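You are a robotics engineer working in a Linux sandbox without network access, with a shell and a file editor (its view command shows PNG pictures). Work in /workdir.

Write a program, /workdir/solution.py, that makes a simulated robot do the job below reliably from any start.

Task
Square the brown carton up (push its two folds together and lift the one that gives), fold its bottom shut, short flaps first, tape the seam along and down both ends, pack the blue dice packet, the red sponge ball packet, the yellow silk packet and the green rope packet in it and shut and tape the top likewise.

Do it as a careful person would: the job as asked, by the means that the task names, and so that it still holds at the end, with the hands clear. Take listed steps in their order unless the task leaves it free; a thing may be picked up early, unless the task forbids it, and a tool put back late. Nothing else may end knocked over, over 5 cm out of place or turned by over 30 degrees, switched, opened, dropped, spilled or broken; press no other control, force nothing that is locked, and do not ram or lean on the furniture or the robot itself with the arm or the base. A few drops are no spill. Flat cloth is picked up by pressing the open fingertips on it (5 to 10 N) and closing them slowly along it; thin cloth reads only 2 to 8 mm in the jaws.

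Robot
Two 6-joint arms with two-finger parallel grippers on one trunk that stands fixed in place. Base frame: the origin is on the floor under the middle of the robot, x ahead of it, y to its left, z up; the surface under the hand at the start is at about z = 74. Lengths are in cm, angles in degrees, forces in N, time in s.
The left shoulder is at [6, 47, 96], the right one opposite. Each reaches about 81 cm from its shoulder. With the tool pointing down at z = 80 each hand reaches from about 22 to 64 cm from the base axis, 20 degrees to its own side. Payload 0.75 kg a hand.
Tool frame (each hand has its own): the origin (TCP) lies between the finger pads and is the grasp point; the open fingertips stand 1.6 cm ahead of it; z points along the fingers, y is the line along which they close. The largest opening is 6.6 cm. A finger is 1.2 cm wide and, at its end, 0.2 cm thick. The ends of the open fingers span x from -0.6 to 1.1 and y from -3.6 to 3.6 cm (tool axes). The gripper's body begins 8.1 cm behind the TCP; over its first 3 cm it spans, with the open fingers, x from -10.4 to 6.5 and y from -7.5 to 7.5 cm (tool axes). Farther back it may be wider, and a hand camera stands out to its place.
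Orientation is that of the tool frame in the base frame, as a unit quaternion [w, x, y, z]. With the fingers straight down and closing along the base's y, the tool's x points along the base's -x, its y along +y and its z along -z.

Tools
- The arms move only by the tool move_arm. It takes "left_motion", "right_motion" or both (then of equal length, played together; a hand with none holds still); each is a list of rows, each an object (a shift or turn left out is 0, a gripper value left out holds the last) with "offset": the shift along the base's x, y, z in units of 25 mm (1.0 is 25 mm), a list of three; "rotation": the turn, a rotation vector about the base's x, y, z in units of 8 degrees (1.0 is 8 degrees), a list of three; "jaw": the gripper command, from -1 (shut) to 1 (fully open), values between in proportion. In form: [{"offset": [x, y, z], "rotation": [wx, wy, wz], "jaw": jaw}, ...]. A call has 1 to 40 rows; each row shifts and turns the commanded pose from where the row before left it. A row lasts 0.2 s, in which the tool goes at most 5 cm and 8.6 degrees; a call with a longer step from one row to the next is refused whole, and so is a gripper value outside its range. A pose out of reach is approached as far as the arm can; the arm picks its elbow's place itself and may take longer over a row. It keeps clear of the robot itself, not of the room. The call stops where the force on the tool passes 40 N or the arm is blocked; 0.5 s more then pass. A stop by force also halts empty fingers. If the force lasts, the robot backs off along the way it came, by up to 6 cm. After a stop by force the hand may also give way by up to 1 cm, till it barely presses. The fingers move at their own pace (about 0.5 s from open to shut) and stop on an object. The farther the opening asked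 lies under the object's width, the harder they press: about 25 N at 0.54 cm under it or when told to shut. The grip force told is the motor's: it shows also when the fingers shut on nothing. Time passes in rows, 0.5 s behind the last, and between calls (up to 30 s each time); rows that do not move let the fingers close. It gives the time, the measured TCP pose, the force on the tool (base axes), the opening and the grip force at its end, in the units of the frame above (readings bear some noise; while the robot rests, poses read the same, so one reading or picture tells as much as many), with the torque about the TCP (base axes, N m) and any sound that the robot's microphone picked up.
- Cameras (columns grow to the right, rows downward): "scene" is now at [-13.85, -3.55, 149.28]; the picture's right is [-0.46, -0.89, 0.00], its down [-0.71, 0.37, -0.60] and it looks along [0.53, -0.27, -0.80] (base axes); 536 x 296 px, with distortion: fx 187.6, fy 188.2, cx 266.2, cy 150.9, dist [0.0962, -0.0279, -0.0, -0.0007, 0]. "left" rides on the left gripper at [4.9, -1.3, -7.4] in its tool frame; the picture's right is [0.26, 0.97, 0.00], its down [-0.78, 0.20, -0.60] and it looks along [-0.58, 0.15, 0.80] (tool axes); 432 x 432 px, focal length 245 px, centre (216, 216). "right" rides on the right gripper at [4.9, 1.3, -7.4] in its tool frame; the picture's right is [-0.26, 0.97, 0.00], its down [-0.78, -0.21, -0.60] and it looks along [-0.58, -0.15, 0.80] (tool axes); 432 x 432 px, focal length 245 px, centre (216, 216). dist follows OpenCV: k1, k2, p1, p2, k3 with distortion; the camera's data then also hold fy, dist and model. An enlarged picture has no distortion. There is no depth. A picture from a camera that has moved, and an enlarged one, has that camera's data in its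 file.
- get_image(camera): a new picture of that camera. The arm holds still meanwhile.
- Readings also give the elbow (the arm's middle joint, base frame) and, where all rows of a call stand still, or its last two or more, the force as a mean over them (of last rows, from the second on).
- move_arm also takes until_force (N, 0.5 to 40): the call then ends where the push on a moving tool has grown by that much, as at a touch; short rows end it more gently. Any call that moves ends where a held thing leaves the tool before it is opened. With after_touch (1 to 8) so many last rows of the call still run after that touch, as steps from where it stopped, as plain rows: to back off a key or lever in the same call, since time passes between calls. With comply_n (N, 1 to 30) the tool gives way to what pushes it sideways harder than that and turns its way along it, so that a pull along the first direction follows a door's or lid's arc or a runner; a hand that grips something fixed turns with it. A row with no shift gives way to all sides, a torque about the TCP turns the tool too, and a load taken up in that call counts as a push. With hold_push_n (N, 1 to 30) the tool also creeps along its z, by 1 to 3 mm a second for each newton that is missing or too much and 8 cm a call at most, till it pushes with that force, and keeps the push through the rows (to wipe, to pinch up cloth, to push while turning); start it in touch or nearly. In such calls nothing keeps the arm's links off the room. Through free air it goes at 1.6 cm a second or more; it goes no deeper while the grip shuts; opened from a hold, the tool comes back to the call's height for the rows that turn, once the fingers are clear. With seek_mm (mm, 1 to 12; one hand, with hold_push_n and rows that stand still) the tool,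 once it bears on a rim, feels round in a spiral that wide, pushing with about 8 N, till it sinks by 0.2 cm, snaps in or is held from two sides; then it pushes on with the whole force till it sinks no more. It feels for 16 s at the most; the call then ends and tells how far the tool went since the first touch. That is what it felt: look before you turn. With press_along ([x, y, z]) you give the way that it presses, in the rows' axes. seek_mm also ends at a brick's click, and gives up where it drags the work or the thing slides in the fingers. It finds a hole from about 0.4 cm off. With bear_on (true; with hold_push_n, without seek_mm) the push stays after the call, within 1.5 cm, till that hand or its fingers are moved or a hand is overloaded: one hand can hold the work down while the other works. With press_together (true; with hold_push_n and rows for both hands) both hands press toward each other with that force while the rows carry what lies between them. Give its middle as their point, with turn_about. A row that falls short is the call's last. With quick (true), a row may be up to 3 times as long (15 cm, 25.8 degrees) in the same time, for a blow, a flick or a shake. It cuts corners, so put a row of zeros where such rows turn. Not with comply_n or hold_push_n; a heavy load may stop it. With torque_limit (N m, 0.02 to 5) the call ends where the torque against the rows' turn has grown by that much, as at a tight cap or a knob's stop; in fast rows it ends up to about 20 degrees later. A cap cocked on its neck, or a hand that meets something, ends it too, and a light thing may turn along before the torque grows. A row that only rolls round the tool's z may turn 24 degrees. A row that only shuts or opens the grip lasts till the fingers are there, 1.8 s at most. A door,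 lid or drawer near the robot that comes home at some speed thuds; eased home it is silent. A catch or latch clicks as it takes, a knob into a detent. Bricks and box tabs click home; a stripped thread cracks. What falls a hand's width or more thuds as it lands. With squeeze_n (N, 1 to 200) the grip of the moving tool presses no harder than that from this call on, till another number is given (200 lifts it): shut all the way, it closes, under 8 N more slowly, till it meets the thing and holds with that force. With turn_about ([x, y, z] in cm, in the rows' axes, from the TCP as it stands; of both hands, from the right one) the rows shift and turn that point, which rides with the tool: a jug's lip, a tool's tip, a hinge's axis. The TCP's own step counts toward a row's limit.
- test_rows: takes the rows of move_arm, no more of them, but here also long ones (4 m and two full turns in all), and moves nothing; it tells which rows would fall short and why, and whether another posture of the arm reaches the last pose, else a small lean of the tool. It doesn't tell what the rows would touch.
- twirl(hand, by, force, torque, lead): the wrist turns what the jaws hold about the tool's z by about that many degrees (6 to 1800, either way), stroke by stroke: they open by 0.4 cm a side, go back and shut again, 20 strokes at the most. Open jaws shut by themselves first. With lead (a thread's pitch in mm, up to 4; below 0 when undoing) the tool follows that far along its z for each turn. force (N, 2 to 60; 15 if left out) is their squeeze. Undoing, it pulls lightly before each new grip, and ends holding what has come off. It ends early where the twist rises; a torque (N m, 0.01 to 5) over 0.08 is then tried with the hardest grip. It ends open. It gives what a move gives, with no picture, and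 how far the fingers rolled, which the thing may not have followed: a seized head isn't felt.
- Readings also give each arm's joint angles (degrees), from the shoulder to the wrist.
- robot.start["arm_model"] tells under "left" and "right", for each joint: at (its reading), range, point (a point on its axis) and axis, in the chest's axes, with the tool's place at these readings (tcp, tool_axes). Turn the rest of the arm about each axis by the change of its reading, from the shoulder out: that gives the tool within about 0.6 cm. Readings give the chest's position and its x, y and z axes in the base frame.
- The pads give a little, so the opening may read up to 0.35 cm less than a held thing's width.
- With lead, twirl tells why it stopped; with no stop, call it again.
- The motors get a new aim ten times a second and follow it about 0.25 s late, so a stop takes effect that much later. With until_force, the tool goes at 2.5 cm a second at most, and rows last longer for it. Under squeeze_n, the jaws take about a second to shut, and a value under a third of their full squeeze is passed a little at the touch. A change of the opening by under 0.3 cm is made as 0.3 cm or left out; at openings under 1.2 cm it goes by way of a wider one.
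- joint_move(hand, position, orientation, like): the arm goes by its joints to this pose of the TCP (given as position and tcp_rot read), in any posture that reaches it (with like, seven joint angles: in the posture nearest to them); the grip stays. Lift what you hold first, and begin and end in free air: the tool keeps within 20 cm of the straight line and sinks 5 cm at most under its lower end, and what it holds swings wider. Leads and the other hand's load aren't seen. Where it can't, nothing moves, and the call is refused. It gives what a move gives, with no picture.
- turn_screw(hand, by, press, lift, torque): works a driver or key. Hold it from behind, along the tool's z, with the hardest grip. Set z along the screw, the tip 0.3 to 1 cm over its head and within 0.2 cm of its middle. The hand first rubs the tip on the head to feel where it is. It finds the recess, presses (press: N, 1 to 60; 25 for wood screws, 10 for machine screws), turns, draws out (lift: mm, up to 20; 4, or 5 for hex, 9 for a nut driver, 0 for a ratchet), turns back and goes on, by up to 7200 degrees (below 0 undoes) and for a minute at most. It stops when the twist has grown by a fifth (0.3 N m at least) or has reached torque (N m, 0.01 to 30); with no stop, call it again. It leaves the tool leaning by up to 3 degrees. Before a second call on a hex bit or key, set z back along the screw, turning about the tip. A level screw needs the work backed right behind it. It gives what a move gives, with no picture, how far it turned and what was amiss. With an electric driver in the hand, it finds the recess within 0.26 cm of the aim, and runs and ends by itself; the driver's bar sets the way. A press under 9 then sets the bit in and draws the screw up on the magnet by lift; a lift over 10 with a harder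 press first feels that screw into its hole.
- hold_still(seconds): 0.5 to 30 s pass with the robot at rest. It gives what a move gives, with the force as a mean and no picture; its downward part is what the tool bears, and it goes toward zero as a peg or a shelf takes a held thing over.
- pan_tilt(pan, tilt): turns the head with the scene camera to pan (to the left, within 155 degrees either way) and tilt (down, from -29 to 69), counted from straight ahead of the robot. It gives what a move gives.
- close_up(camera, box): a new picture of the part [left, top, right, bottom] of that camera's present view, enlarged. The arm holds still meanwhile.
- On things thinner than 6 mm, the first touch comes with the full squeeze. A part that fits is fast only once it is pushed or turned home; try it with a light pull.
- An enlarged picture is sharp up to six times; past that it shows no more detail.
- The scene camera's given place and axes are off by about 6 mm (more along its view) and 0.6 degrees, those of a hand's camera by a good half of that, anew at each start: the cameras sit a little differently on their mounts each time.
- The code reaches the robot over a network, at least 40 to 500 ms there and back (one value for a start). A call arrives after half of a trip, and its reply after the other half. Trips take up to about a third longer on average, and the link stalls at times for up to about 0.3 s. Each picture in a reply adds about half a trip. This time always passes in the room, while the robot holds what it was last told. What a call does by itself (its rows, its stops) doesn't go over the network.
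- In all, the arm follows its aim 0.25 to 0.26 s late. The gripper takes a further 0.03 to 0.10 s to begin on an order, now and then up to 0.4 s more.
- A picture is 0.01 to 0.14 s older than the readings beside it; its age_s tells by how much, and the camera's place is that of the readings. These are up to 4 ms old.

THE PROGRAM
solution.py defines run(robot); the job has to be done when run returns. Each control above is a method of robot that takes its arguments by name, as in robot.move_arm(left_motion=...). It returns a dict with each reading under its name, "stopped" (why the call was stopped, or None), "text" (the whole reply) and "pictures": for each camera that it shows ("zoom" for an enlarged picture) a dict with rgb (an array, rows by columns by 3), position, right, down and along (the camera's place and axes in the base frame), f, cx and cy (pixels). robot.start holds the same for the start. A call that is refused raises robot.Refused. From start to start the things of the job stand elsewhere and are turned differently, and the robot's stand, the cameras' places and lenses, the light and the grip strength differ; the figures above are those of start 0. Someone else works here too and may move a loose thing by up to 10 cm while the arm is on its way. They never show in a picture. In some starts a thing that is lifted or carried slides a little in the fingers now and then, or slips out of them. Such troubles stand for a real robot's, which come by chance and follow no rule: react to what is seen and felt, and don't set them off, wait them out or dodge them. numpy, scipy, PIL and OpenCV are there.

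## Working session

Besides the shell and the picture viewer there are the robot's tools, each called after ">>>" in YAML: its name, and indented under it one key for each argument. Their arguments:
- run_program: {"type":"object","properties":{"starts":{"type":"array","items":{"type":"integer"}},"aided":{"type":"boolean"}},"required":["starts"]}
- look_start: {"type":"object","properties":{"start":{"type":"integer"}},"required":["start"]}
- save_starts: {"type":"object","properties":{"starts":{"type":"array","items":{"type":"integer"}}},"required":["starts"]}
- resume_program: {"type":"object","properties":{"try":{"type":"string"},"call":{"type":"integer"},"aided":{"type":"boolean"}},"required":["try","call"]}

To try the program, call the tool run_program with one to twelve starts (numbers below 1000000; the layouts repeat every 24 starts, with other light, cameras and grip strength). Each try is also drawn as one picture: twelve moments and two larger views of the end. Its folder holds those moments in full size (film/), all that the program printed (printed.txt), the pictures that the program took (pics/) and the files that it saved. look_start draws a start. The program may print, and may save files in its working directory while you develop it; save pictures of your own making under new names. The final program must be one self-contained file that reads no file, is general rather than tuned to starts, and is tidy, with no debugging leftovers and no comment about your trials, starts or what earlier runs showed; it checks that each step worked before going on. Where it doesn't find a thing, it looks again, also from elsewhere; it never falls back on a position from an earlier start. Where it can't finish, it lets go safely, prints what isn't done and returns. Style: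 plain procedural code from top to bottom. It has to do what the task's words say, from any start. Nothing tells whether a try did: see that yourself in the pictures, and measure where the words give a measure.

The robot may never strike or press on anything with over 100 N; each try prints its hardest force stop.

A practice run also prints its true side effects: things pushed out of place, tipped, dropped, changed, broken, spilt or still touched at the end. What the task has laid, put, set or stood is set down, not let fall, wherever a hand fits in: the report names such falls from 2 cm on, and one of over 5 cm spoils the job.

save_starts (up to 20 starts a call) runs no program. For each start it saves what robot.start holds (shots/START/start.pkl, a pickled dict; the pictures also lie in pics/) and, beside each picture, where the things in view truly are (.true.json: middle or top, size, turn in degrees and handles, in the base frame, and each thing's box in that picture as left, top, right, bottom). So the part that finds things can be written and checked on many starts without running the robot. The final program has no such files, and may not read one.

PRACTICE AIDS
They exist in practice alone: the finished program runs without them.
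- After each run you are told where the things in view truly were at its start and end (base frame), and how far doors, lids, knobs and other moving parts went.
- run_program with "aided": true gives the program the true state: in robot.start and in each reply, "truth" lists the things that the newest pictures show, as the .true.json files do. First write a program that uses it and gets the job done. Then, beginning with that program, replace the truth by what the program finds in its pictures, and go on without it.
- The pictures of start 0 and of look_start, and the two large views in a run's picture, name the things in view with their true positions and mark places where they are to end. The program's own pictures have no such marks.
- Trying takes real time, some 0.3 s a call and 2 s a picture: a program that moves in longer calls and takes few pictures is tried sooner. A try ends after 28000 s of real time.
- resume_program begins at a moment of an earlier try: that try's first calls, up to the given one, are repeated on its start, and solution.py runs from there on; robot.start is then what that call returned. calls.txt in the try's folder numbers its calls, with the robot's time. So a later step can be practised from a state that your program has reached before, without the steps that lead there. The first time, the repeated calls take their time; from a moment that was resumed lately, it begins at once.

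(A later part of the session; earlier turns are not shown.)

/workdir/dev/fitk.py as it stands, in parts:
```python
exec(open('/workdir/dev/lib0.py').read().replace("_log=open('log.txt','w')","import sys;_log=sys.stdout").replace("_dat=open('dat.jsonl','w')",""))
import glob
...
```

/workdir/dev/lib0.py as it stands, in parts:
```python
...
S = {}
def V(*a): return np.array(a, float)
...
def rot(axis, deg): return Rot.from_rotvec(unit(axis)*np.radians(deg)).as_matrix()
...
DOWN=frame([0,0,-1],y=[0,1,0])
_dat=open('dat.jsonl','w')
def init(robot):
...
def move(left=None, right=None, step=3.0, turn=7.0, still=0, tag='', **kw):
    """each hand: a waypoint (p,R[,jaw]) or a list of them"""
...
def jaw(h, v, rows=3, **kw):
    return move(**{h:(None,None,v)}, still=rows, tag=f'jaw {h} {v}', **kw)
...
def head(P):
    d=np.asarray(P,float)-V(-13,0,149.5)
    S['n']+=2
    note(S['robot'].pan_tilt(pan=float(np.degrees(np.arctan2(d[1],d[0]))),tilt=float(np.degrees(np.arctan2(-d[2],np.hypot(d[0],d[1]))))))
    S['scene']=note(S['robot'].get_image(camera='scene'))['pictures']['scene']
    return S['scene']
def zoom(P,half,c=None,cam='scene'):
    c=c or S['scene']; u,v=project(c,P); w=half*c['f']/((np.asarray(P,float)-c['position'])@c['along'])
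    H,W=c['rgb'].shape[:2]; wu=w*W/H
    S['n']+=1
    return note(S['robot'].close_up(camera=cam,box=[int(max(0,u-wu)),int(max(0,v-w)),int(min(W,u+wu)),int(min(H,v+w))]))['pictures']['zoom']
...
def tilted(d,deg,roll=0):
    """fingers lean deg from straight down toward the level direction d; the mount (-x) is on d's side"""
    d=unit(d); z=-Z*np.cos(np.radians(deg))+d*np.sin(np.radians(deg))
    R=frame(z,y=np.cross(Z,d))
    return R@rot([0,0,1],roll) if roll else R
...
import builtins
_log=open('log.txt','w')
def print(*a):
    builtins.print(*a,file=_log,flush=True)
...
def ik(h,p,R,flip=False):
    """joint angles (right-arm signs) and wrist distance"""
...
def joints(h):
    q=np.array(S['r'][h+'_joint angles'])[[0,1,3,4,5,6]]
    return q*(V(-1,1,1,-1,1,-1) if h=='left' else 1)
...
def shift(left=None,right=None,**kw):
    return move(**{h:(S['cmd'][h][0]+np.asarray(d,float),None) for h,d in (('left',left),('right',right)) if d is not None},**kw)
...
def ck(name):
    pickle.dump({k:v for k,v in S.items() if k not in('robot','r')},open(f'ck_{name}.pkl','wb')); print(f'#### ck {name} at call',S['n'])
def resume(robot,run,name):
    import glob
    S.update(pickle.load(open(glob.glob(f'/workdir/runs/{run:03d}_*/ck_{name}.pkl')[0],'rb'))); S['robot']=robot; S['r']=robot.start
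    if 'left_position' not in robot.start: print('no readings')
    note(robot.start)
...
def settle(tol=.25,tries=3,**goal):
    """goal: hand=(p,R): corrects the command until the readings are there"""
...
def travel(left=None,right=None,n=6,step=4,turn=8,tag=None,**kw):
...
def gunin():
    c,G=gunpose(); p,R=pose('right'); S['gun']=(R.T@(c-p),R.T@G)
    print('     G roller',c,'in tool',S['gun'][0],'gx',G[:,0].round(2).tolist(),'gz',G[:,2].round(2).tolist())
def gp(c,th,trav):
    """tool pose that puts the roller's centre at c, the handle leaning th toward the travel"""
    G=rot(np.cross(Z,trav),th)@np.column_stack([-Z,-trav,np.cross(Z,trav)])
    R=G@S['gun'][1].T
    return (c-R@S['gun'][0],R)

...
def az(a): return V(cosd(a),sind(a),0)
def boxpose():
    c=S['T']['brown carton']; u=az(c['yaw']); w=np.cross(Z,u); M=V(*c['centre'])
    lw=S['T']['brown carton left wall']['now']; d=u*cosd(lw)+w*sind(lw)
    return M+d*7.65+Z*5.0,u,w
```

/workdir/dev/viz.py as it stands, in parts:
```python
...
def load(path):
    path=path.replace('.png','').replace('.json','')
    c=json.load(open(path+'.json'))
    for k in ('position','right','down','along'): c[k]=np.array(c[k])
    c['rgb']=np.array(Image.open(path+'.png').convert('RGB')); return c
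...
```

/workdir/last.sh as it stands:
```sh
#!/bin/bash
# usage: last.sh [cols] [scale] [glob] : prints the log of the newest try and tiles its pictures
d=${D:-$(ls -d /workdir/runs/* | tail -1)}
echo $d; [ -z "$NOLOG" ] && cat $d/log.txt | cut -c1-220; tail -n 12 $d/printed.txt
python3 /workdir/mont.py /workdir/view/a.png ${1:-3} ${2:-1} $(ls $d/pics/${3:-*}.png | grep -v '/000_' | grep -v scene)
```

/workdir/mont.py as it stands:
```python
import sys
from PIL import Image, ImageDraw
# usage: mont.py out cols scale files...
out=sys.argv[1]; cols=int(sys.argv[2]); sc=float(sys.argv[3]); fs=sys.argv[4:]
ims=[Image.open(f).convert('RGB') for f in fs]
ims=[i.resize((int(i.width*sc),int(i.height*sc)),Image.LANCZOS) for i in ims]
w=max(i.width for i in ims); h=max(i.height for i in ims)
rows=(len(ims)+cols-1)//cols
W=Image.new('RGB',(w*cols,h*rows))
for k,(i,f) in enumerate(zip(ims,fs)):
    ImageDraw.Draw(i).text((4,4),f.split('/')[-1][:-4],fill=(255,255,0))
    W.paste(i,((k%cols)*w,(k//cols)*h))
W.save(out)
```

View /workdir/view/a.png

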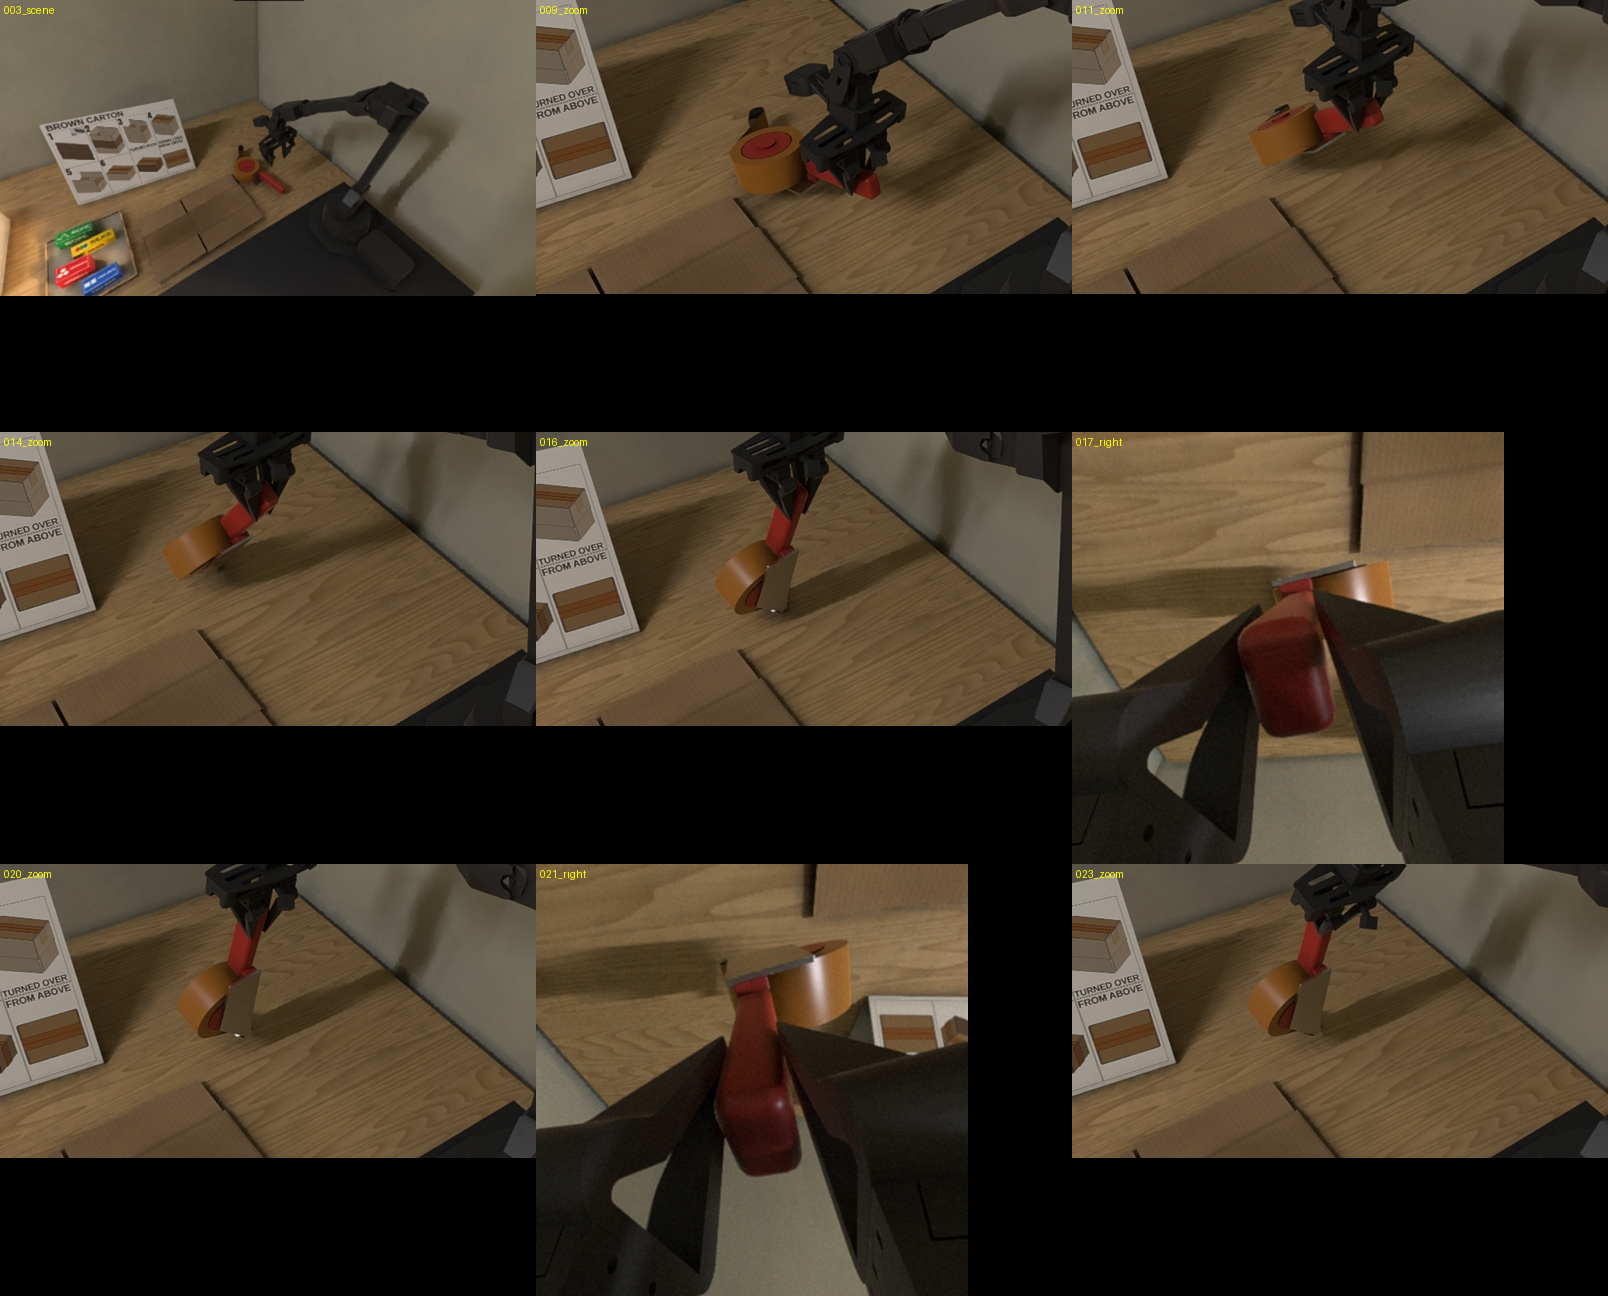

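```bash
cd /workdir; cat runs/003*/log.txt 2>/dev/null | head -20; ls runs/003*/pics runs/004*/pics runs/005*/pics; python3 mont.py view/a.png 3 1 $(ls runs/003*/pics/*zoom.png | head -9)
```

```text
runs/003_start1/pics:
000_left.json
000_left.png
000_right.json
000_right.png
000_scene.json
000_scene.png
003_scene.json
003_scene.png
004_zoom.json
004_zoom.png
005_zoom.json
005_zoom.png
006_zoom.json
006_zoom.png
007_zoom.json
007_zoom.png
008_zoom.json
008_zoom.png
009_zoom.json
009_zoom.png
010_zoom.json
010_zoom.png

runs/004_start21/pics:
000_left.json
000_left.png
000_right.json
000_right.png
000_scene.json
000_scene.png
005_right.json
005_right.png
006_zoom.json
006_zoom.png
010_right.json
010_right.png
011_zoom.json
011_zoom.png
016_right.json
016_right.png
017_zoom.json
017_zoom.png
022_right.json
022_right.png
023_zoom.json
023_zoom.png
028_right.json
028_right.png
029_zoom.json
029_zoom.png

runs/005_start21/pics:
000_left.json
000_left.png
000_right.json
000_right.png
000_scene.json
000_scene.png
005_scene.json
005_scene.png
006_zoom.json
006_zoom.png
008_zoom.json
008_zoom.png
011_zoom.json
011_zoom.png
013_zoom.json
013_zoom.png
```

View /workdir/view/a.png

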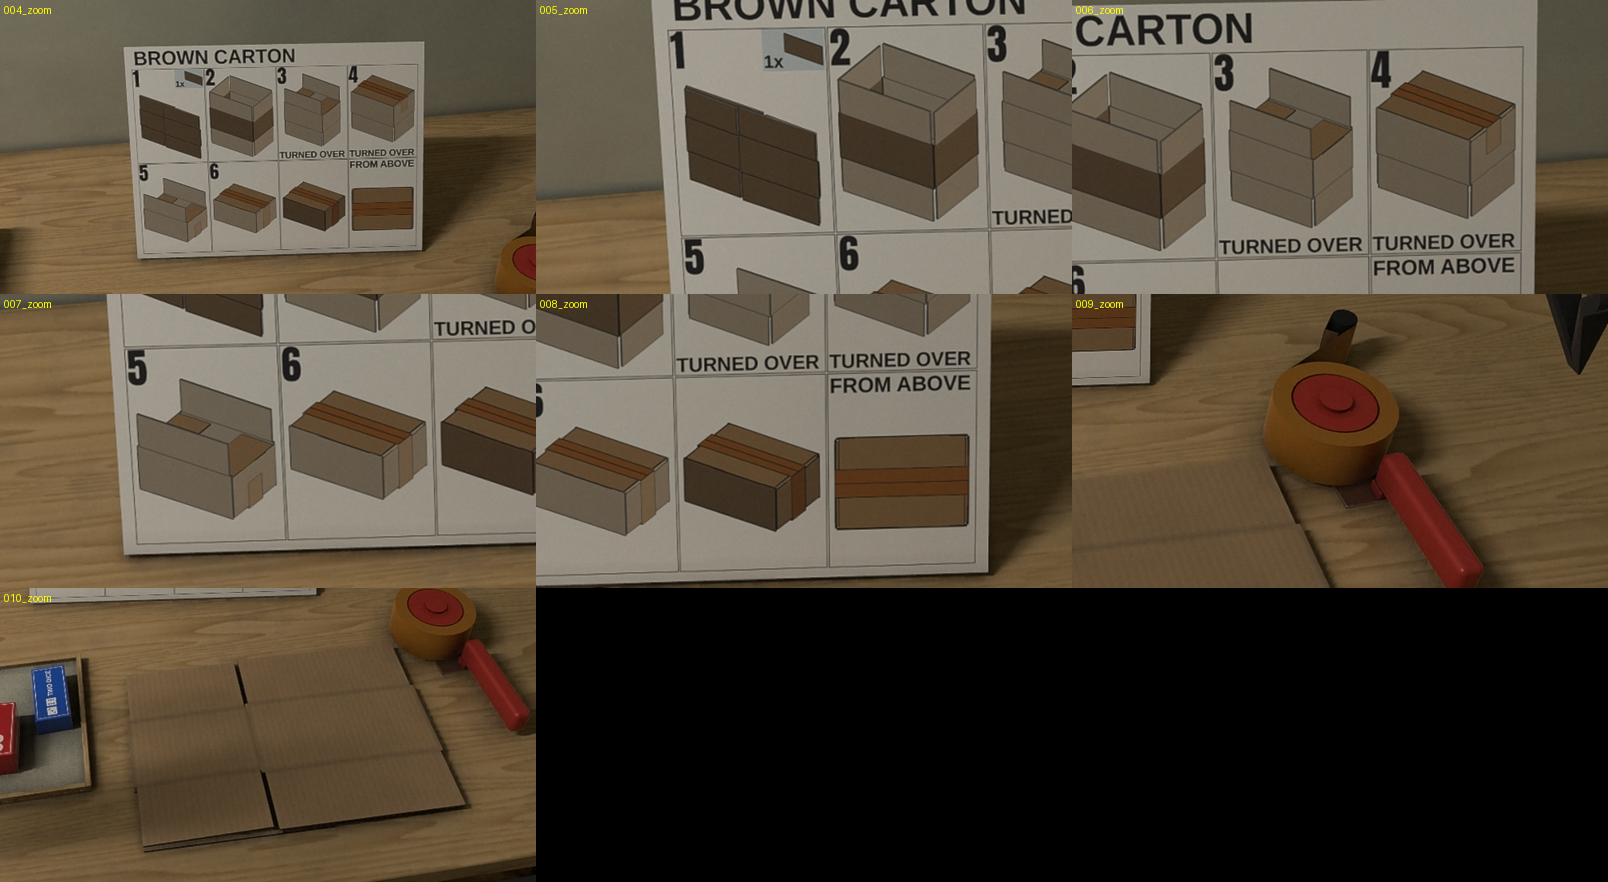

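```bash
cd /workdir; python3 mont.py view/a.png 4 1 $(ls runs/004*/pics/*.png | grep -v 000_ | head -10)
```

```text
(no output)
```

View /workdir/view/a.png

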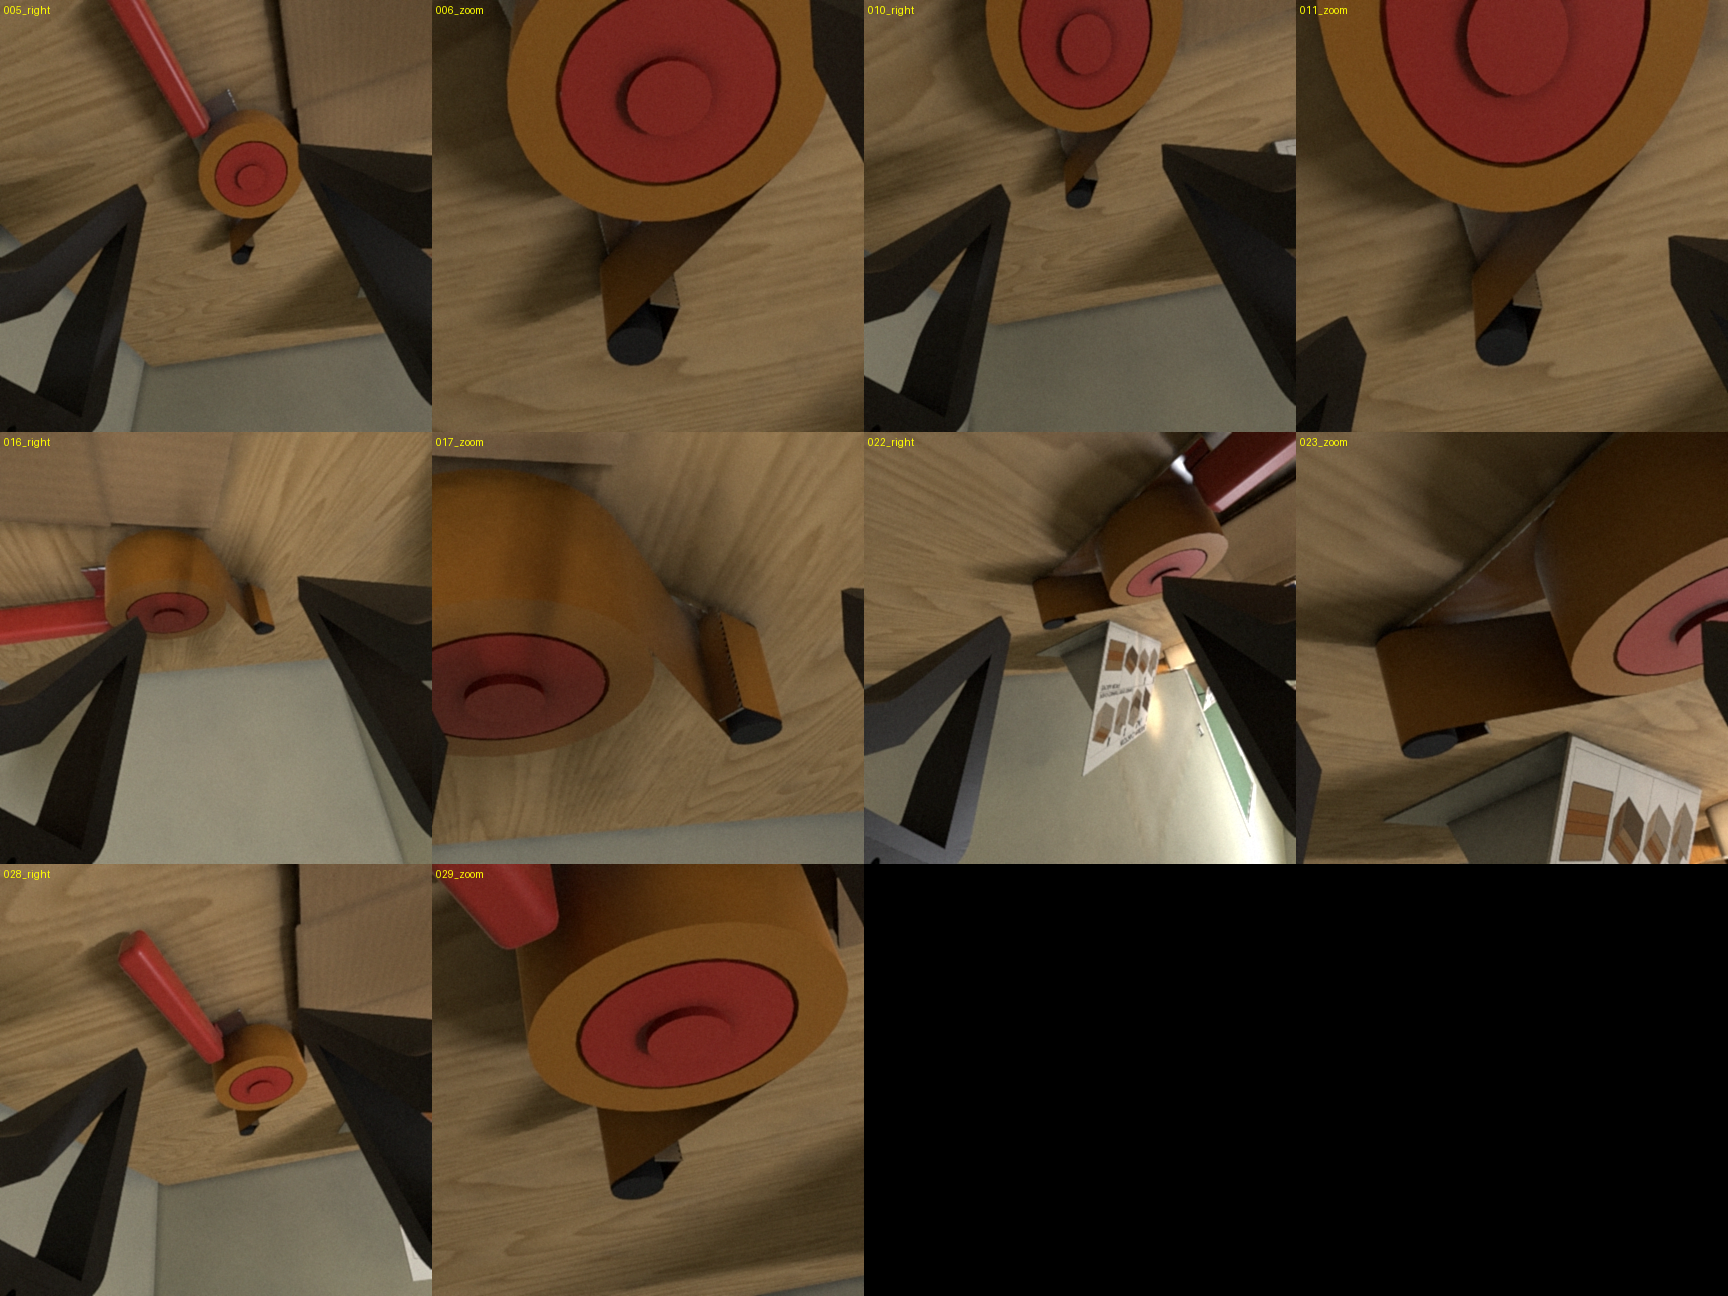

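```bash
cd /workdir; cat > /tmp/k.py <<'E'
exec(open('/workdir/dev/lib0.py').read().replace("_log=open('log.txt','w')","import sys;_log=sys.stdout").replace("open('dat.jsonl','w')","None"))
for beta in (55,):
  # gun lying: G=I ; tool R0
  R0=tilted(V(1,0,0),90-beta); p0=V(-5,-1.8,-.8)
  S['gun']=(R0.T@(V(14.1,-5,0)-p0),R0.T)
  for M in (V(40,-14,91.6),V(40,-14,84.5),V(40,-20,91.6),V(42,-8,91.6)):
   for a in (150,165,180,195):
    t=az(a); print(M,a)
    for c,th in ((M-t*12.3-Z*5,-30),(M-t*12.3-Z*5,0),(M+Z*1.5,10),(M+t*11+Z*1.5,50),(M+t*12.3-Z*5,60),(M+t*12.3-Z*5,85)):
        p,R=gp(c,th,t); q,d=ik('right',p,R); print('   ',th,p,q.round(0),round(d))
E
python3 /tmp/k.py | head -60; python3 - <<'E'
import pickle
d=pickle.load(open('/workdir/shots/21/start.pkl','rb'))
print([ (j['range']) for j in d['arm_model']['right']['joints']] if 'joints' in d['arm_model']['right'] else d['arm_model']['right'])
E
```

```text
[ 40.  -14.   91.6] 150
    -30 [ 61.7 -25.6 101.5] [  5.  38.  61.  61.  72. 125.] 55
    0 [ 53.8 -21.1 105.7] [ 17.  12.  91.  53.  45. 108.] 46
    10 [ 40.3 -13.2 112.5] [ 40.  -7. 103.  21.  31. 143.] 42
    50 [ 20.   -1.5 107.8] [  93.    3.  107.  -77.   57. -135.] 41
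    60 [16.8  0.3 98.9] [  99.   17.  110.  -88.   64. -121.] 40
    85 [13.5  2.2 91.5] [ 105.   38.  103.  -96.   81. -124.] 42
[ 40.  -14.   91.6] 165
    -30 [ 64.  -19.6 101.5] [ 10.  64.  11.  60.  93. 140.] 62
    0 [ 55.2 -17.2 105.7] [ 17.  23.  74.  54.  59. 103.] 52
    10 [ 40.  -13.2 112.5] [ 34.  -4.  99.  43.  43. 113.] 43
    50 [ 17.4  -7.1 107.8] [  93.  -14.  126.  -82.   42. -136.] 33
    60 [13.9 -6.2 98.9] [ 102.    2.  133. -100.   56. -111.] 30
    85 [10.2 -5.2 91.5] [ 111.   27.  129. -107.   80. -108.] 31
[ 40.  -14.   91.6] 180
    -30 [ 64.6 -13.2 101.5] [ 15.  66.  11.  62. 100. 135.] 68
    0 [ 55.5 -13.2 105.7] [ 19.  36.  53.  53.  75. 102.] 57
    10 [ 39.8 -13.2 112.5] [29.  1. 93. 52. 59. 96.] 46
    50 [ 16.4 -13.2 107.8] [  85.  -32.  140.  -77.   22. -151.] 26
    60 [ 12.8 -13.2  98.9] [ 100.  -17.  153. -117.   45. -104.] 20
    85 [  9.  -13.2  91.5] [ 116.   20.  153. -119.   84.  -92.] 20
[ 40.  -14.   91.6] 195
    -30 [ 63.6  -6.9 101.5] [ 21.  67.  11.  62. 107. 129.] 74
    0 [ 54.8  -9.2 105.7] [ 23.  59.  11.  55.  96. 111.] 61
    10 [ 39.6 -13.3 112.5] [26.  8. 84. 55. 74. 86.] 49
    50 [ 17.  -19.3 107.8] [ 55. -47. 148.  61.  24.  58.] 23
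    60 [ 13.5 -20.3  98.9] [  76.  -42.  168. -174.   19.  -69.] 12
    85 [  9.8 -21.3  91.5] [ 113.   26.  175. -136.  102.  -71.] 8
[ 40.  -14.   84.5] 150
    -30 [ 61.7 -25.6  94.4] [  5.  42.  68.  65.  67. 115.] 53
    0 [ 53.8 -21.1  98.6] [17. 17. 99. 65. 38. 92.] 44
    10 [ 40.3 -13.2 105.4] [ 40.  -5. 114.  34.  19. 128.] 38
    50 [ 20.   -1.5 100.7] [  93.    9.  114.  -86.   55. -119.] 38
    60 [16.8  0.3 91.8] [  99.   27.  112.  -94.   65. -108.] 39
    85 [13.5  2.2 84.4] [ 105.   49.  100.  -98.   82. -117.] 43
[ 40.  -14.   84.5] 165
    -30 [ 64.  -19.6  94.4] [ 10.  71.  11.  60.  89. 135.] 61
    0 [ 55.2 -17.2  98.6] [17. 27. 83. 60. 53. 91.] 49
    10 [ 40.  -13.2 105.4] [ 34.  -2. 110.  56.  34.  96.] 39
    50 [ 17.4  -7.1 100.7] [  93.   -6.  134.  -99.   43. -113.] 29
    60 [13.9 -6.2 91.8] [ 102.   14.  136. -110.   60.  -94.] 28
    85 [10.2 -5.2 84.4] [ 111.   41.  126. -108.   83.  -98.] 33
[ 40.  -14.   84.5] 180
    -30 [ 64.6 -13.2  94.4] [ 15.  72.  11.  61.  97. 129.] 67
    0 [ 55.5 -13.2  98.6] [19. 38. 64. 57. 68. 91.] 54
    10 [ 39.8 -13.2 105.4] [ 29.   3. 104.  59.  51.  83.] 42
    50 [ 16.4 -13.2 100.7] [  85.  -24.  150. -120.   25. -104.] 21
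    60 [ 12.8 -13.2  91.8] [ 100.    3.  157. -132.   59.  -80.] 18
    85 [  9.  -13.2  84.4] [ 116.   40.  148. -119.   91.  -78.] 22
[ 40.  -14.   84.5] 195
    -30 [63.6 -6.9 94.4] [ 21.  72.  11.  61. 105. 124.] 73
    0 [54.8 -9.2 98.6] [23. 52. 37. 55. 84. 95.] 59
    10 [ 39.6 -13.3 105.4] [26. 10. 95. 59. 67. 75.] 45
    50 [ 17.  -19.3 100.7] [ 55. -39. 159. 108.  21.   7.] 17
    60 [ 13.5 -20.3  91.8] [  76.   -9.  175. -178.   59.  -65.] 9
    85 [  9.8 -21.3  84.4] [ 113.   58.  166. -129.  118.  -53.] 13
[ 40.  -20.   91.6] 150
    -30 [ 61.7 -31.6 101.5] [ -2.  37.  62.  61.  78. 121.] 55
    0 [ 53.8 -27.1 105.7] [  8.  10.  94.  56.  51. 101.] 45
    10 [ 40.3 -19.2 112.5] [ 31. -14. 109.  32.  36. 128.] 40
{'at': [61.2, 19.75, 0.0, 66.48, -0.05, 94.56, 60.89], 'range': [[-175.0, 175.0], [-104.0, 70.0], [0.0, 0.0], [2.0, 178.0], [-175.0, 175.0], [-105.0, 126.0], [-175.0, 175.0]], 'point': [[6.0, -47.0, -4.8], [6.0, -47.0, 0.0], [6.0, -47.0, 0.0], [13.58, -33.21, 26.22], [23.2, -15.72, 27.54], [28.0, -6.98, 28.2], [27.94, -7.11, 17.73]], 'axis': [[0.0, 0.0, 1.0], [-0.8763, 0.4818, 0.0], [0.0, 0.0, 0.0], [-0.8763, 0.4818, 0.0], [0.4807, 0.8744, 0.0658], [-0.8763, 0.4818, -0.0009], [-0.0058, -0.0125, -0.9999]], 'slides': [False, False, False, False, False, False, False], 'tcp': [27.9, -7.22, 8.23], 'tool_axes': [[-1.0, -0.0045, 0.0051], [-0.0045, 0.9999, -0.0125], [-0.005, -0.0125, -0.9999]]}Traceback (most recent call last):
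  File "/tmp/k.py", line 10, in <module>
    p,R=gp(c,th,t); q,d=ik('right',p,R); print('   ',th,p,q.round(0),round(d))
                                         ~~~~~^^^^^^^^^^^^^^^^^^^^^^^^^^^^^^^^
  File "<string>", line 122, in print
BrokenPipeError: [Errno 32] Broken pipe
Exception ignored on flushing sys.stdout:
BrokenPipeError: [Errno 32] Broken pipe
```

```bash
cd /workdir; cat >> dev/steps.py <<'E'
def takegun(tilt=33,gxp=-5.2,deep=1.0):
    g=S['T']['red tape gun']; G=V(*g['centre']); RG=rot(Z,g['yaw']); gx=RG[:,0]
    Hd=G+RG@V(gxp,-1.8,0)
    for extra in range(0,20,2):
        R=tilted(rot(Z,extra)@gx,tilt,180); q=ik('right',Hd,R)[0]
        if 0<q[5]<171: break
    print('extra',extra,q); S['gsign']=-1
    P=Hd-Z*deep
    travel(right=(P+Z*14,R,.6),n=10); head(G+Z*5)
    settle(right=(P+Z*5,R)); shift(right=-Z*5,step=1); zoom(Hd,14)
    jaw('right',-1,6); print('grip',S['r']['right_finger_force']); zoom(Hd,14); gunin()
    S['gunhome']=(P,R)
    shift(right=Z*8,step=1,still=3); zoom(Hd+Z*5,16); gunin()
    shift(right=Z*14,step=2,still=3); zoom(Hd+Z*15,16); gunin()
E
cat > dev/e17.py <<'E'
def run(robot):
    resume(robot,35,'long')
    takegun()
    M,u,w=boxpose(); t=-u
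    p,R=gp(V(42,-40,86),0,t)
    R0=S['cmd']['right'][1]; P=V(38,-46,102)
    Rv=tilted(az(np.degrees(np.arctan2(R0[1,2],R0[0,2]))),0,180)
    move(right=(P,Rv),step=2,turn=5); print(joints('right')); head(V(42,-35,95)); zoom(P-Z*5,22); gunin()
    q=joints('right')[5]
    move(right=[(P,Rv@rot(Z,-a)) for a in np.linspace(0,q+90,8)],turn=8); print(joints('right')); zoom(P-Z*5,22); gunin()
    travel(right=gp(V(50,-32,88),0,t),step=2,turn=5,tag='v'); print(joints('right')); zoom(V(48,-32,100),22); gunin()
    ck('gun')
E
cat dev/lib0.py dev/steps.py dev/e17.py > solution.py
```

```text
(no output)
```

>>> resume_program:
  try: "035"
  call: 157
  aided: true

```text
refused: try: one of 024_start21, 025_start21, 026_start21, 027_start21, 028_start21, 029_start21, 030_start21, 031_start21, 032_start21, 033_start21, 034_start21, 035_start21
```

```bash
cd /workdir; ./last.sh 3 1
```

```text
/workdir/runs/035_start21
     A bbf=-1 btf=1 bw=93 fbf=0 ftf=1 lbf=85 ltf=-0 lw=87 rbf=80 rtf=0 rw=87 [40.0, -21.2, 86.6] -12.0 90
     A bbf=-1 btf=1 bw=88 fbf=-2 ftf=1 lbf=85 ltf=-0 lw=92 rbf=86 rtf=0 rw=92 [40.1, -21.2, 86.6] -17.0 90
     A bbf=-1 btf=1 bw=92 fbf=-1 ftf=1 lbf=92 ltf=-0 lw=88 rbf=86 rtf=0 rw=88 [38.5, -20.9, 86.6] -15.0 90
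#### ck tucked at call 127
[ 40.7 -13.6  91.6]
[np.float64(52.13129575368867), np.float64(53.812766809647236)]
     A bbf=-1 btf=1 bw=92 fbf=-1 ftf=1 lbf=92 ltf=-0 lw=88 rbf=86 rtf=0 rw=88 [38.5, -20.9, 86.6] -15.0 90
[134] w 0 l err[ 0.5 -0.3 -0.2] b[0. 0. 0.] F[-10.5  12.3  -1.6] r err[-0.2 -0.2  0.2] b[0. 0. 0.] F[-6.7 -5.3  0.2]  
[135] w 1 l err[ 1.   0.3 -0.1] b[-0.3  0.2  0.1] F[-10.9  14.2  -1.3] r err[-0.  -0.4 -0.1] b[ 0.1  0.1 -0.1] F[-8.1 -7.3 -0.4]  
     A bbf=3 btf=1 bw=92 fbf=4 ftf=1 lbf=92 ltf=-0 lw=88 rbf=86 rtf=0 rw=88 [38.3, -21.4, 86.7] -15.0 90
[137] w 2 l err[ 1.3  0.9 -0.3] b[-0.9  0.   0.2] F[-7.  15.9  0.9] r err[ 0.4 -0.4  0. ] b[ 0.1  0.3 -0. ] F[-8.5 -9.5  0.6]  
[138] w 3 l err[1.5 1.  0. ] b[-1.7 -0.5  0.4] F[-6.7 18.6  1.4] r err[ 0.4 -0.5 -0. ] b[-0.1  0.6 -0.1] F[ -8.6 -10.3   1.2]  
     A bbf=13 btf=2 bw=92 fbf=19 ftf=1 lbf=92 ltf=-0 lw=88 rbf=86 rtf=0 rw=88 [38.4, -21.2, 86.6] -15.0 90
[140] w 4 l err[0.8 0.4 0.2] b[-2.6 -1.1  0.3] F[-6.  19.1  1.8] r err[ 0.3 -0.3 -0.1] b[-0.3  0.9 -0.1] F[ -9.  -12.7  -0.7]  
[141] w 5 l err[0.5 0.2 0. ] b[-3.1 -1.3  0.2] F[-5.8 17.2  1.1] r err[ 0.1 -0.1 -0. ] b[-0.5  1.1 -0. ] F[ -8.  -11.1   1.1]  
     A bbf=38 btf=1 bw=92 fbf=39 ftf=1 lbf=92 ltf=-0 lw=88 rbf=88 rtf=0 rw=88 [38.1, -21.3, 86.6] -16.0 90
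[143] w 6 l err[0.5 0.2 0.2] b[-3.3 -1.4  0.2] F[-5.5 18.2  2.6] r err[ 0.1 -0.   0.1] b[-0.5  1.1 -0. ] F[ -7.2 -10.7   4.1]  
[144] w 7 l err[ 0.4 -0.   0.2] b[-3.6 -1.6  0.1] F[-2.8 14.4  4.8] r err[0.1 0.1 0.2] b[-0.6  1.1 -0.1] F[ -5.2 -10.5   5.2]  
     A bbf=62 btf=0 bw=92 fbf=59 ftf=2 lbf=92 ltf=-0 lw=88 rbf=89 rtf=0 rw=88 [38.0, -21.4, 86.6] -16.0 90
[146] w 8 l err[-0.2 -0.6  0.8] b[-3.9 -1.5 -0.1] F[4.5 2.8 8.9] r err[0.2 0.5 0.5] b[-0.7  1.1 -0.2] F[ 1.  -5.6  7.9]  
[147] w 9 l err[-1.2 -0.9  0.4] b[-3.7 -1.2 -0.6] F[ 5.4 -0.9  8.1] r err[0.2 0.6 0.4] b[-0.8  0.8 -0.5] F[ 3.1 -3.1  9. ]  
     A bbf=88 btf=1 bw=90 fbf=82 ftf=2 lbf=92 ltf=-0 lw=90 rbf=90 rtf=0 rw=90 [38.0, -21.4, 86.6] -16.0 90
[149] w 10 l err[-2.6 -1.8  0.8] b[-3.  -0.6 -0.8] F[ 3.7 -4.5 10.2] r err[-0.4  0.8  0.5] b[-0.9  0.4 -0.7] F[2.5 0.9 9.3]  
[150] w 11 l err[-0.9 -0.9  1.3] b[-1.5  0.4 -1.3] F[ 5.4 -8.3 16.2] r err[-0.1  0.7  0.9] b[-0.6 -0.1 -1. ] F[ 0.8 -0.3 15.8]  
     A bbf=90 btf=-0 bw=90 fbf=90 ftf=3 lbf=92 ltf=-0 lw=90 rbf=92 rtf=0 rw=90 [38.0, -21.5, 86.6] -16.0 90
     A bbf=91 btf=-0 bw=90 fbf=91 ftf=3 lbf=94 ltf=-0 lw=90 rbf=94 rtf=0 rw=90 [38.0, -21.5, 86.6] -16.0 90
     A bbf=52 btf=2 bw=90 fbf=52 ftf=1 lbf=92 ltf=-0 lw=90 rbf=87 rtf=0 rw=90 [37.9, -21.0, 86.6] -16.0 90
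#### ck long at call 157
```

View /workdir/view/a.png

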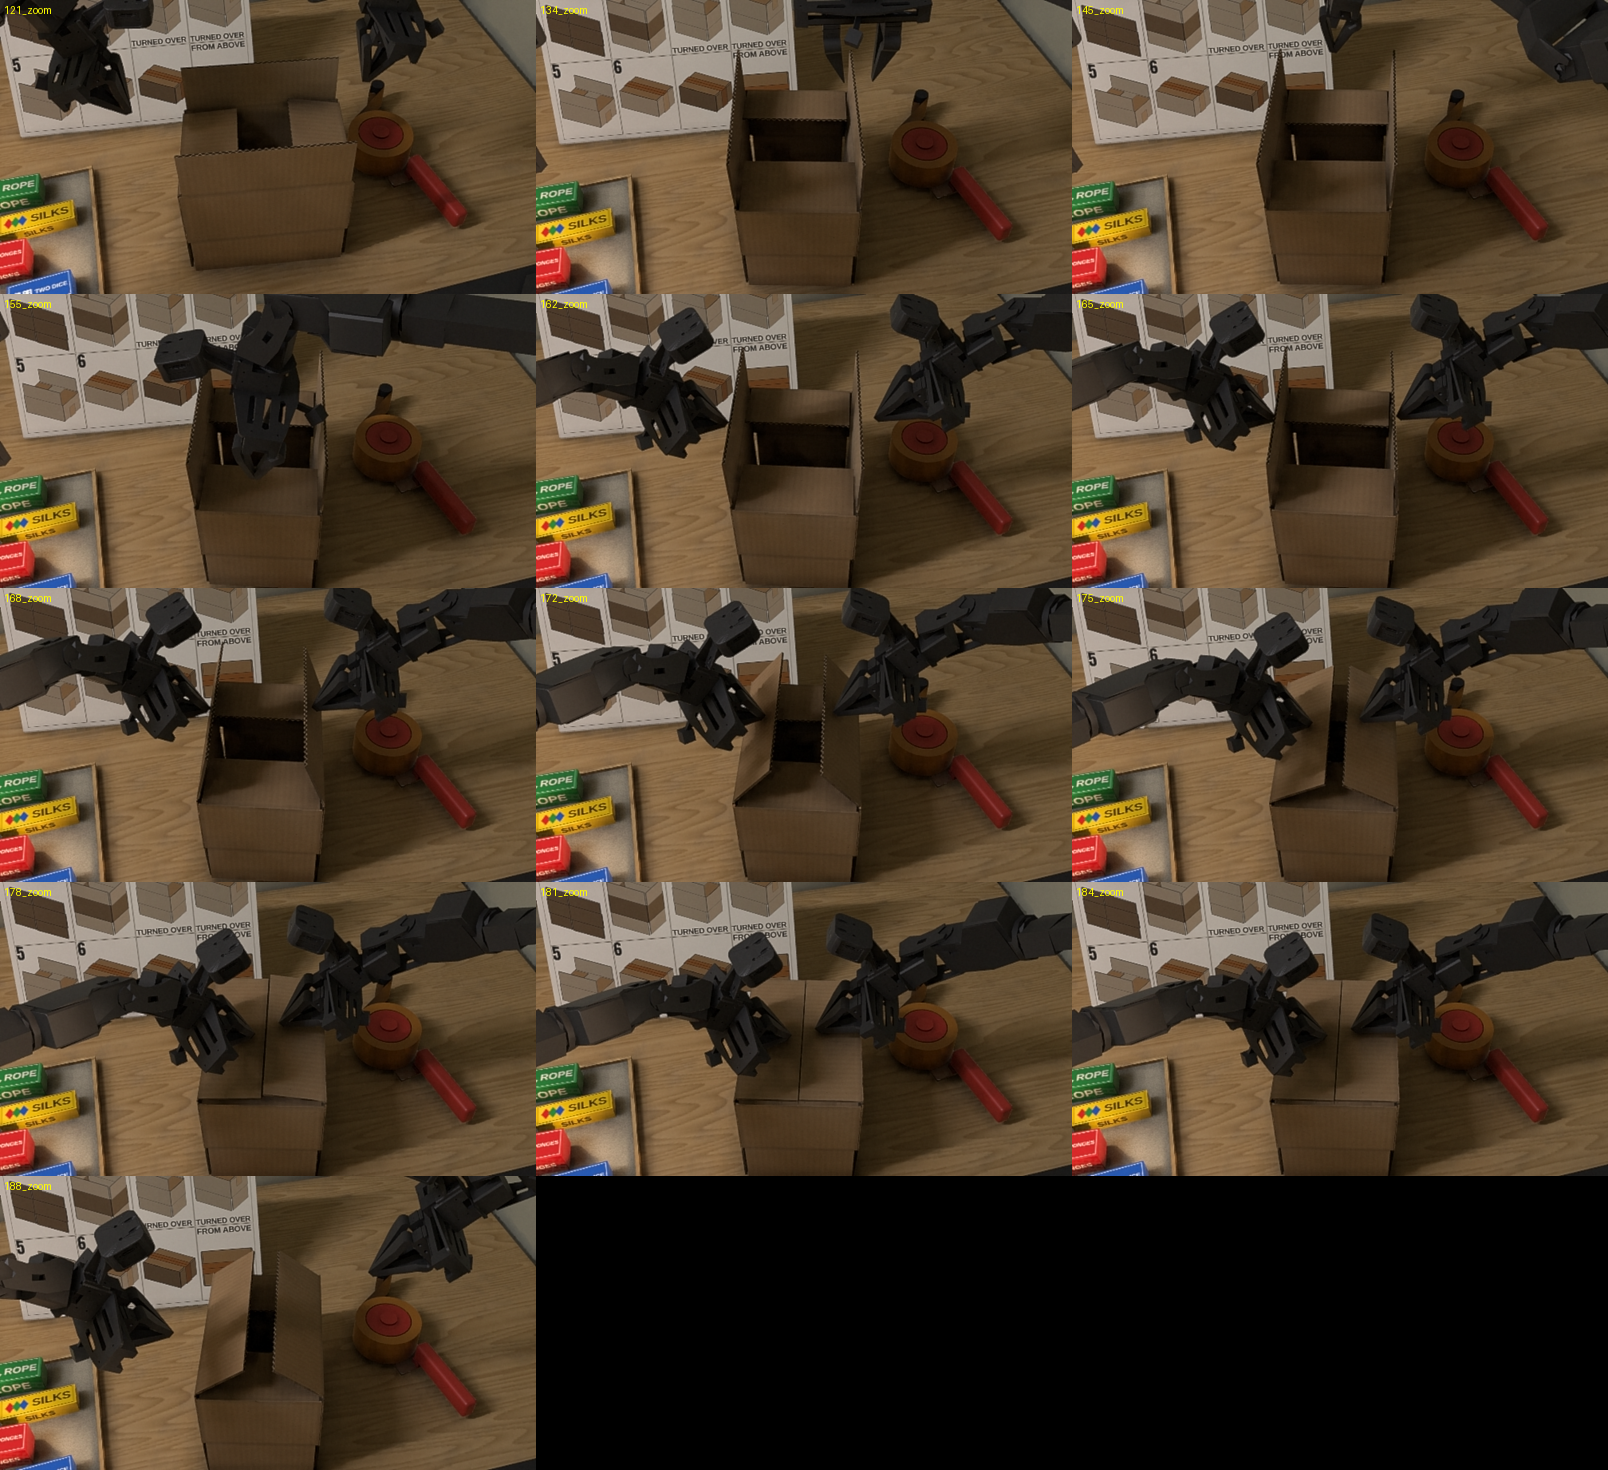

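>>> resume_program:
  try: "035_start21"
  call: 157
  aided: true

```text
start 21: the program ran to its end; ended at 218 s after 22 calls; force stops 0; side effects: none; picture: runs/036_start21/film.png
truly, at the start (base frame, cm): brown carton middle [37.4, -4.2, 74.2], turned -88.0 degrees; blue dice packet middle [34.2, 18.6, 76.0], turned -86.0 degrees; brown carton inside top [33.0, -4.3, 81.8], turned -88.0 degrees; red sponge ball packet middle [40.6, 24.2, 76.5], turned -91.0 degrees; yellow silk packet middle [47.3, 19.4, 75.8], turned -87.0 degrees; green rope packet middle [53.5, 23.5, 76.3], turned -92.0 degrees; brown carton left bottom flap middle [28.8, -1.0, 74.8], turned to 0.0 degrees (shut 90.0, open 0.0); brown carton front bottom flap middle [28.5, -4.5, 74.2], turned to 0.0 degrees (shut 90.0, open 0.0); stock tray middle [43.7, 21.3, 74.6], turned -89.0 degrees; brown carton left wall middle [37.3, -0.7, 74.8], turned to 2.0 degrees (shut 90.0, open 0.0); brown carton back bottom flap middle [29.1, -19.5, 75.1], turned to 0.0 degrees (shut 90.0, open 0.0); brown carton back wall middle [38.0, -19.2, 75.1], turned to 178.0 degrees (shut 90.0, open 0.0); brown carton left top flap middle [45.8, -0.4, 74.8], turned to 0.0 degrees (shut 90.0, open 0.0); brown carton front top flap middle [46.3, -3.9, 74.2], turned to 0.0 degrees (shut 90.0, open 0.0); brown carton back top flap middle [46.8, -18.8, 75.1], turned to 0.0 degrees (shut 90.0, open 0.0); red tape gun middle [44.3, -37.6, 76.9], turned 12.0 degrees
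truly, at the end (base frame, cm): brown carton middle [37.9, -21.0, 86.6], turned -16.0 degrees; blue dice packet middle [34.2, 18.6, 76.0], turned -86.0 degrees; brown carton inside top [40.0, -13.6, 91.1], turned -16.0 degrees; red sponge ball packet middle [40.6, 24.2, 76.5], turned -91.0 degrees; yellow silk packet middle [47.3, 19.4, 75.8], turned -87.0 degrees; green rope packet middle [53.5, 23.5, 76.3], turned -92.0 degrees; brown carton back bottom flap middle [41.2, -9.1, 94.1], turned to 52.2 degrees (shut 90.0, open 0.0); brown carton left bottom flap middle [32.9, -11.6, 91.2], turned to 91.8 degrees (shut 90.0, open 0.0); brown carton back wall middle [42.0, -6.2, 86.6], turned to 89.8 degrees (shut 90.0, open 0.0); brown carton left wall middle [29.2, -10.6, 86.6], turned to 90.2 degrees (shut 90.0, open 0.0); brown carton front bottom flap middle [38.8, -18.1, 94.1], turned to 51.8 degrees (shut 90.0, open 0.0); brown carton right bottom flap middle [47.1, -15.6, 91.5], turned to 87.3 degrees (shut 90.0, open 0.0); brown carton back top flap middle [42.0, -6.3, 77.8], turned to 1.9 degrees (shut 90.0, open 0.0); brown carton right wall middle [50.8, -16.6, 86.6], turned to 90.2 degrees (shut 90.0, open 0.0); brown carton left top flap middle [29.2, -10.6, 78.2], turned to -0.0 degrees (shut 90.0, open 0.0); brown carton front top flap middle [38.0, -20.9, 77.8], turned to 1.3 degrees (shut 90.0, open 0.0)
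truly, parts that move: brown carton left bottom flap turns from 90 (shut) to 0 (open) degrees: 0 at the start, 0 to 165 on the way, 91.8 at the end; brown carton front bottom flap turns from 90 (shut) to 0 (open) degrees: 0 at the start, -4.3 to 90.6 on the way, 51.8 at the end; brown carton left wall turns from 90 (shut) to 0 (open) degrees: 2 at the start, 2 to 92.1 on the way, 90.2 at the end; brown carton back bottom flap turns from 90 (shut) to 0 (open) degrees: 0 at the start, -1.5 to 90.6 on the way, 52.2 at the end; brown carton back wall turns from 90 (shut) to 0 (open) degrees: 178 at the start, 87.8 to 178 on the way, 89.8 at the end; brown carton left top flap turns from 90 (shut) to 0 (open) degrees: 0 at the start, 0 to 0 on the way, -0 at the end; brown carton front top flap turns from 90 (shut) to 0 (open) degrees: 0 at the start, 0 to 2.7 on the way, 1.3 at the end; brown carton back top flap turns from 90 (shut) to 0 (open) degrees: 0 at the start, -0.1 to 2.5 on the way, 1.9 at the end
```

```bash
cd /workdir; ./last.sh 3 1
```

```text
/workdir/runs/036_start21
extra 0 [ 10.   19.  144.5 178.1  16.5   1. ]
[164]  t=196.6 | r p[ 40.2 -40.6  80.9] e[0. 0. 0.] a0.0 F[2.9 0.9 2.2] g5.25
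     >> right hand out of reach, approached as far as the arm can: row 1 (row 1: joint 6 at its end (1 is at the shoulder); short by 1.0 cm and 1.0 degrees)
[166] jaw right -1 t=198.8 | r p[ 40.1 -40.6  80.9] e[-0.1 -0.  -0. ] a0.0 F[2.1 0.6 4. ] g0.0
grip 25.9
     G roller [ 59.8 -40.3  77. ] in tool [14.2  3.2 13.8] gx [0.98, 0.19, 0.0] gz [-0.01, 0.01, 1.0]
[168]  t=201.7 | r p[ 39.7 -40.8  87.9] e[-0.5 -0.2 -1. ] a1.4 F[ 1.   0.6 -9.4] g0.0
     G roller [ 59.8 -40.3  76.9] in tool [11.   3.4 19.9] gx [0.98, 0.19, 0.0] gz [-0.0, 0.0, 1.0]
[170]  t=202.9 | r p[ 39.7 -41.   91.7] e[0. 0. 0.] a0.0 F[ 1.2  1.7 -7.4] g0.0
     >> right hand out of reach, approached as far as the arm can: row 3 (row 3: joint 6 at its end (1 is at the shoulder); short by 2.1 cm and 1.0 degrees)
     G roller [ 59.8 -40.3  76.9] in tool [ 9.1  3.3 23. ] gx [0.98, 0.19, -0.0] gz [0.0, -0.0, 1.0]
[172]  t=205.0 | r p[ 38.2 -45.8 102.4] e[0.2 0.2 0.4] a1.3 F[-7.1 -0.5 -3.2] g0.0
[  1.9  -7.3 105.4   0.4  80.7 170.3]
     G roller [ 59.8 -40.3  76.9] in tool [21.8 -1.1 26. ] gx [0.98, 0.19, -0.0] gz [0.0, -0.0, 1.0]
[176]  t=214.0 | r p[ 38.5 -45.9 102.4] e[0.5 0.1 0.4] a2.1 F[10.3 -0.3  2.7] g0.0
[  2.8  -5.  102.7  -1.6  83.7 -88.4]
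     G roller [ 54.2 -26.2  77.4] in tool [-20.  -16.7  24.1] gx [0.84, 0.54, 0.01] gz [-0.03, 0.07, -1.0]
[178] v t=217.5 | r p[ 48.6 -30.9 106.2] e[0. 0. 0.] a0.0 F[-15.6 -10.4  -6.7] g0.0
     >> right hand out of reach, approached as far as the arm can: row 14 (row 14: joint 5 at its end (1 is at the shoulder); short by 0.7 cm and 1.0 degrees)
[  32.4   39.5   37.9  -34.6  125.3 -120.3]
     G roller [ 58.3 -36.6  83.6] in tool [  3.  -14.9  20.2] gx [0.95, 0.28, 0.17] gz [-0.32, 0.82, 0.48]
#### ck gun at call 179
```

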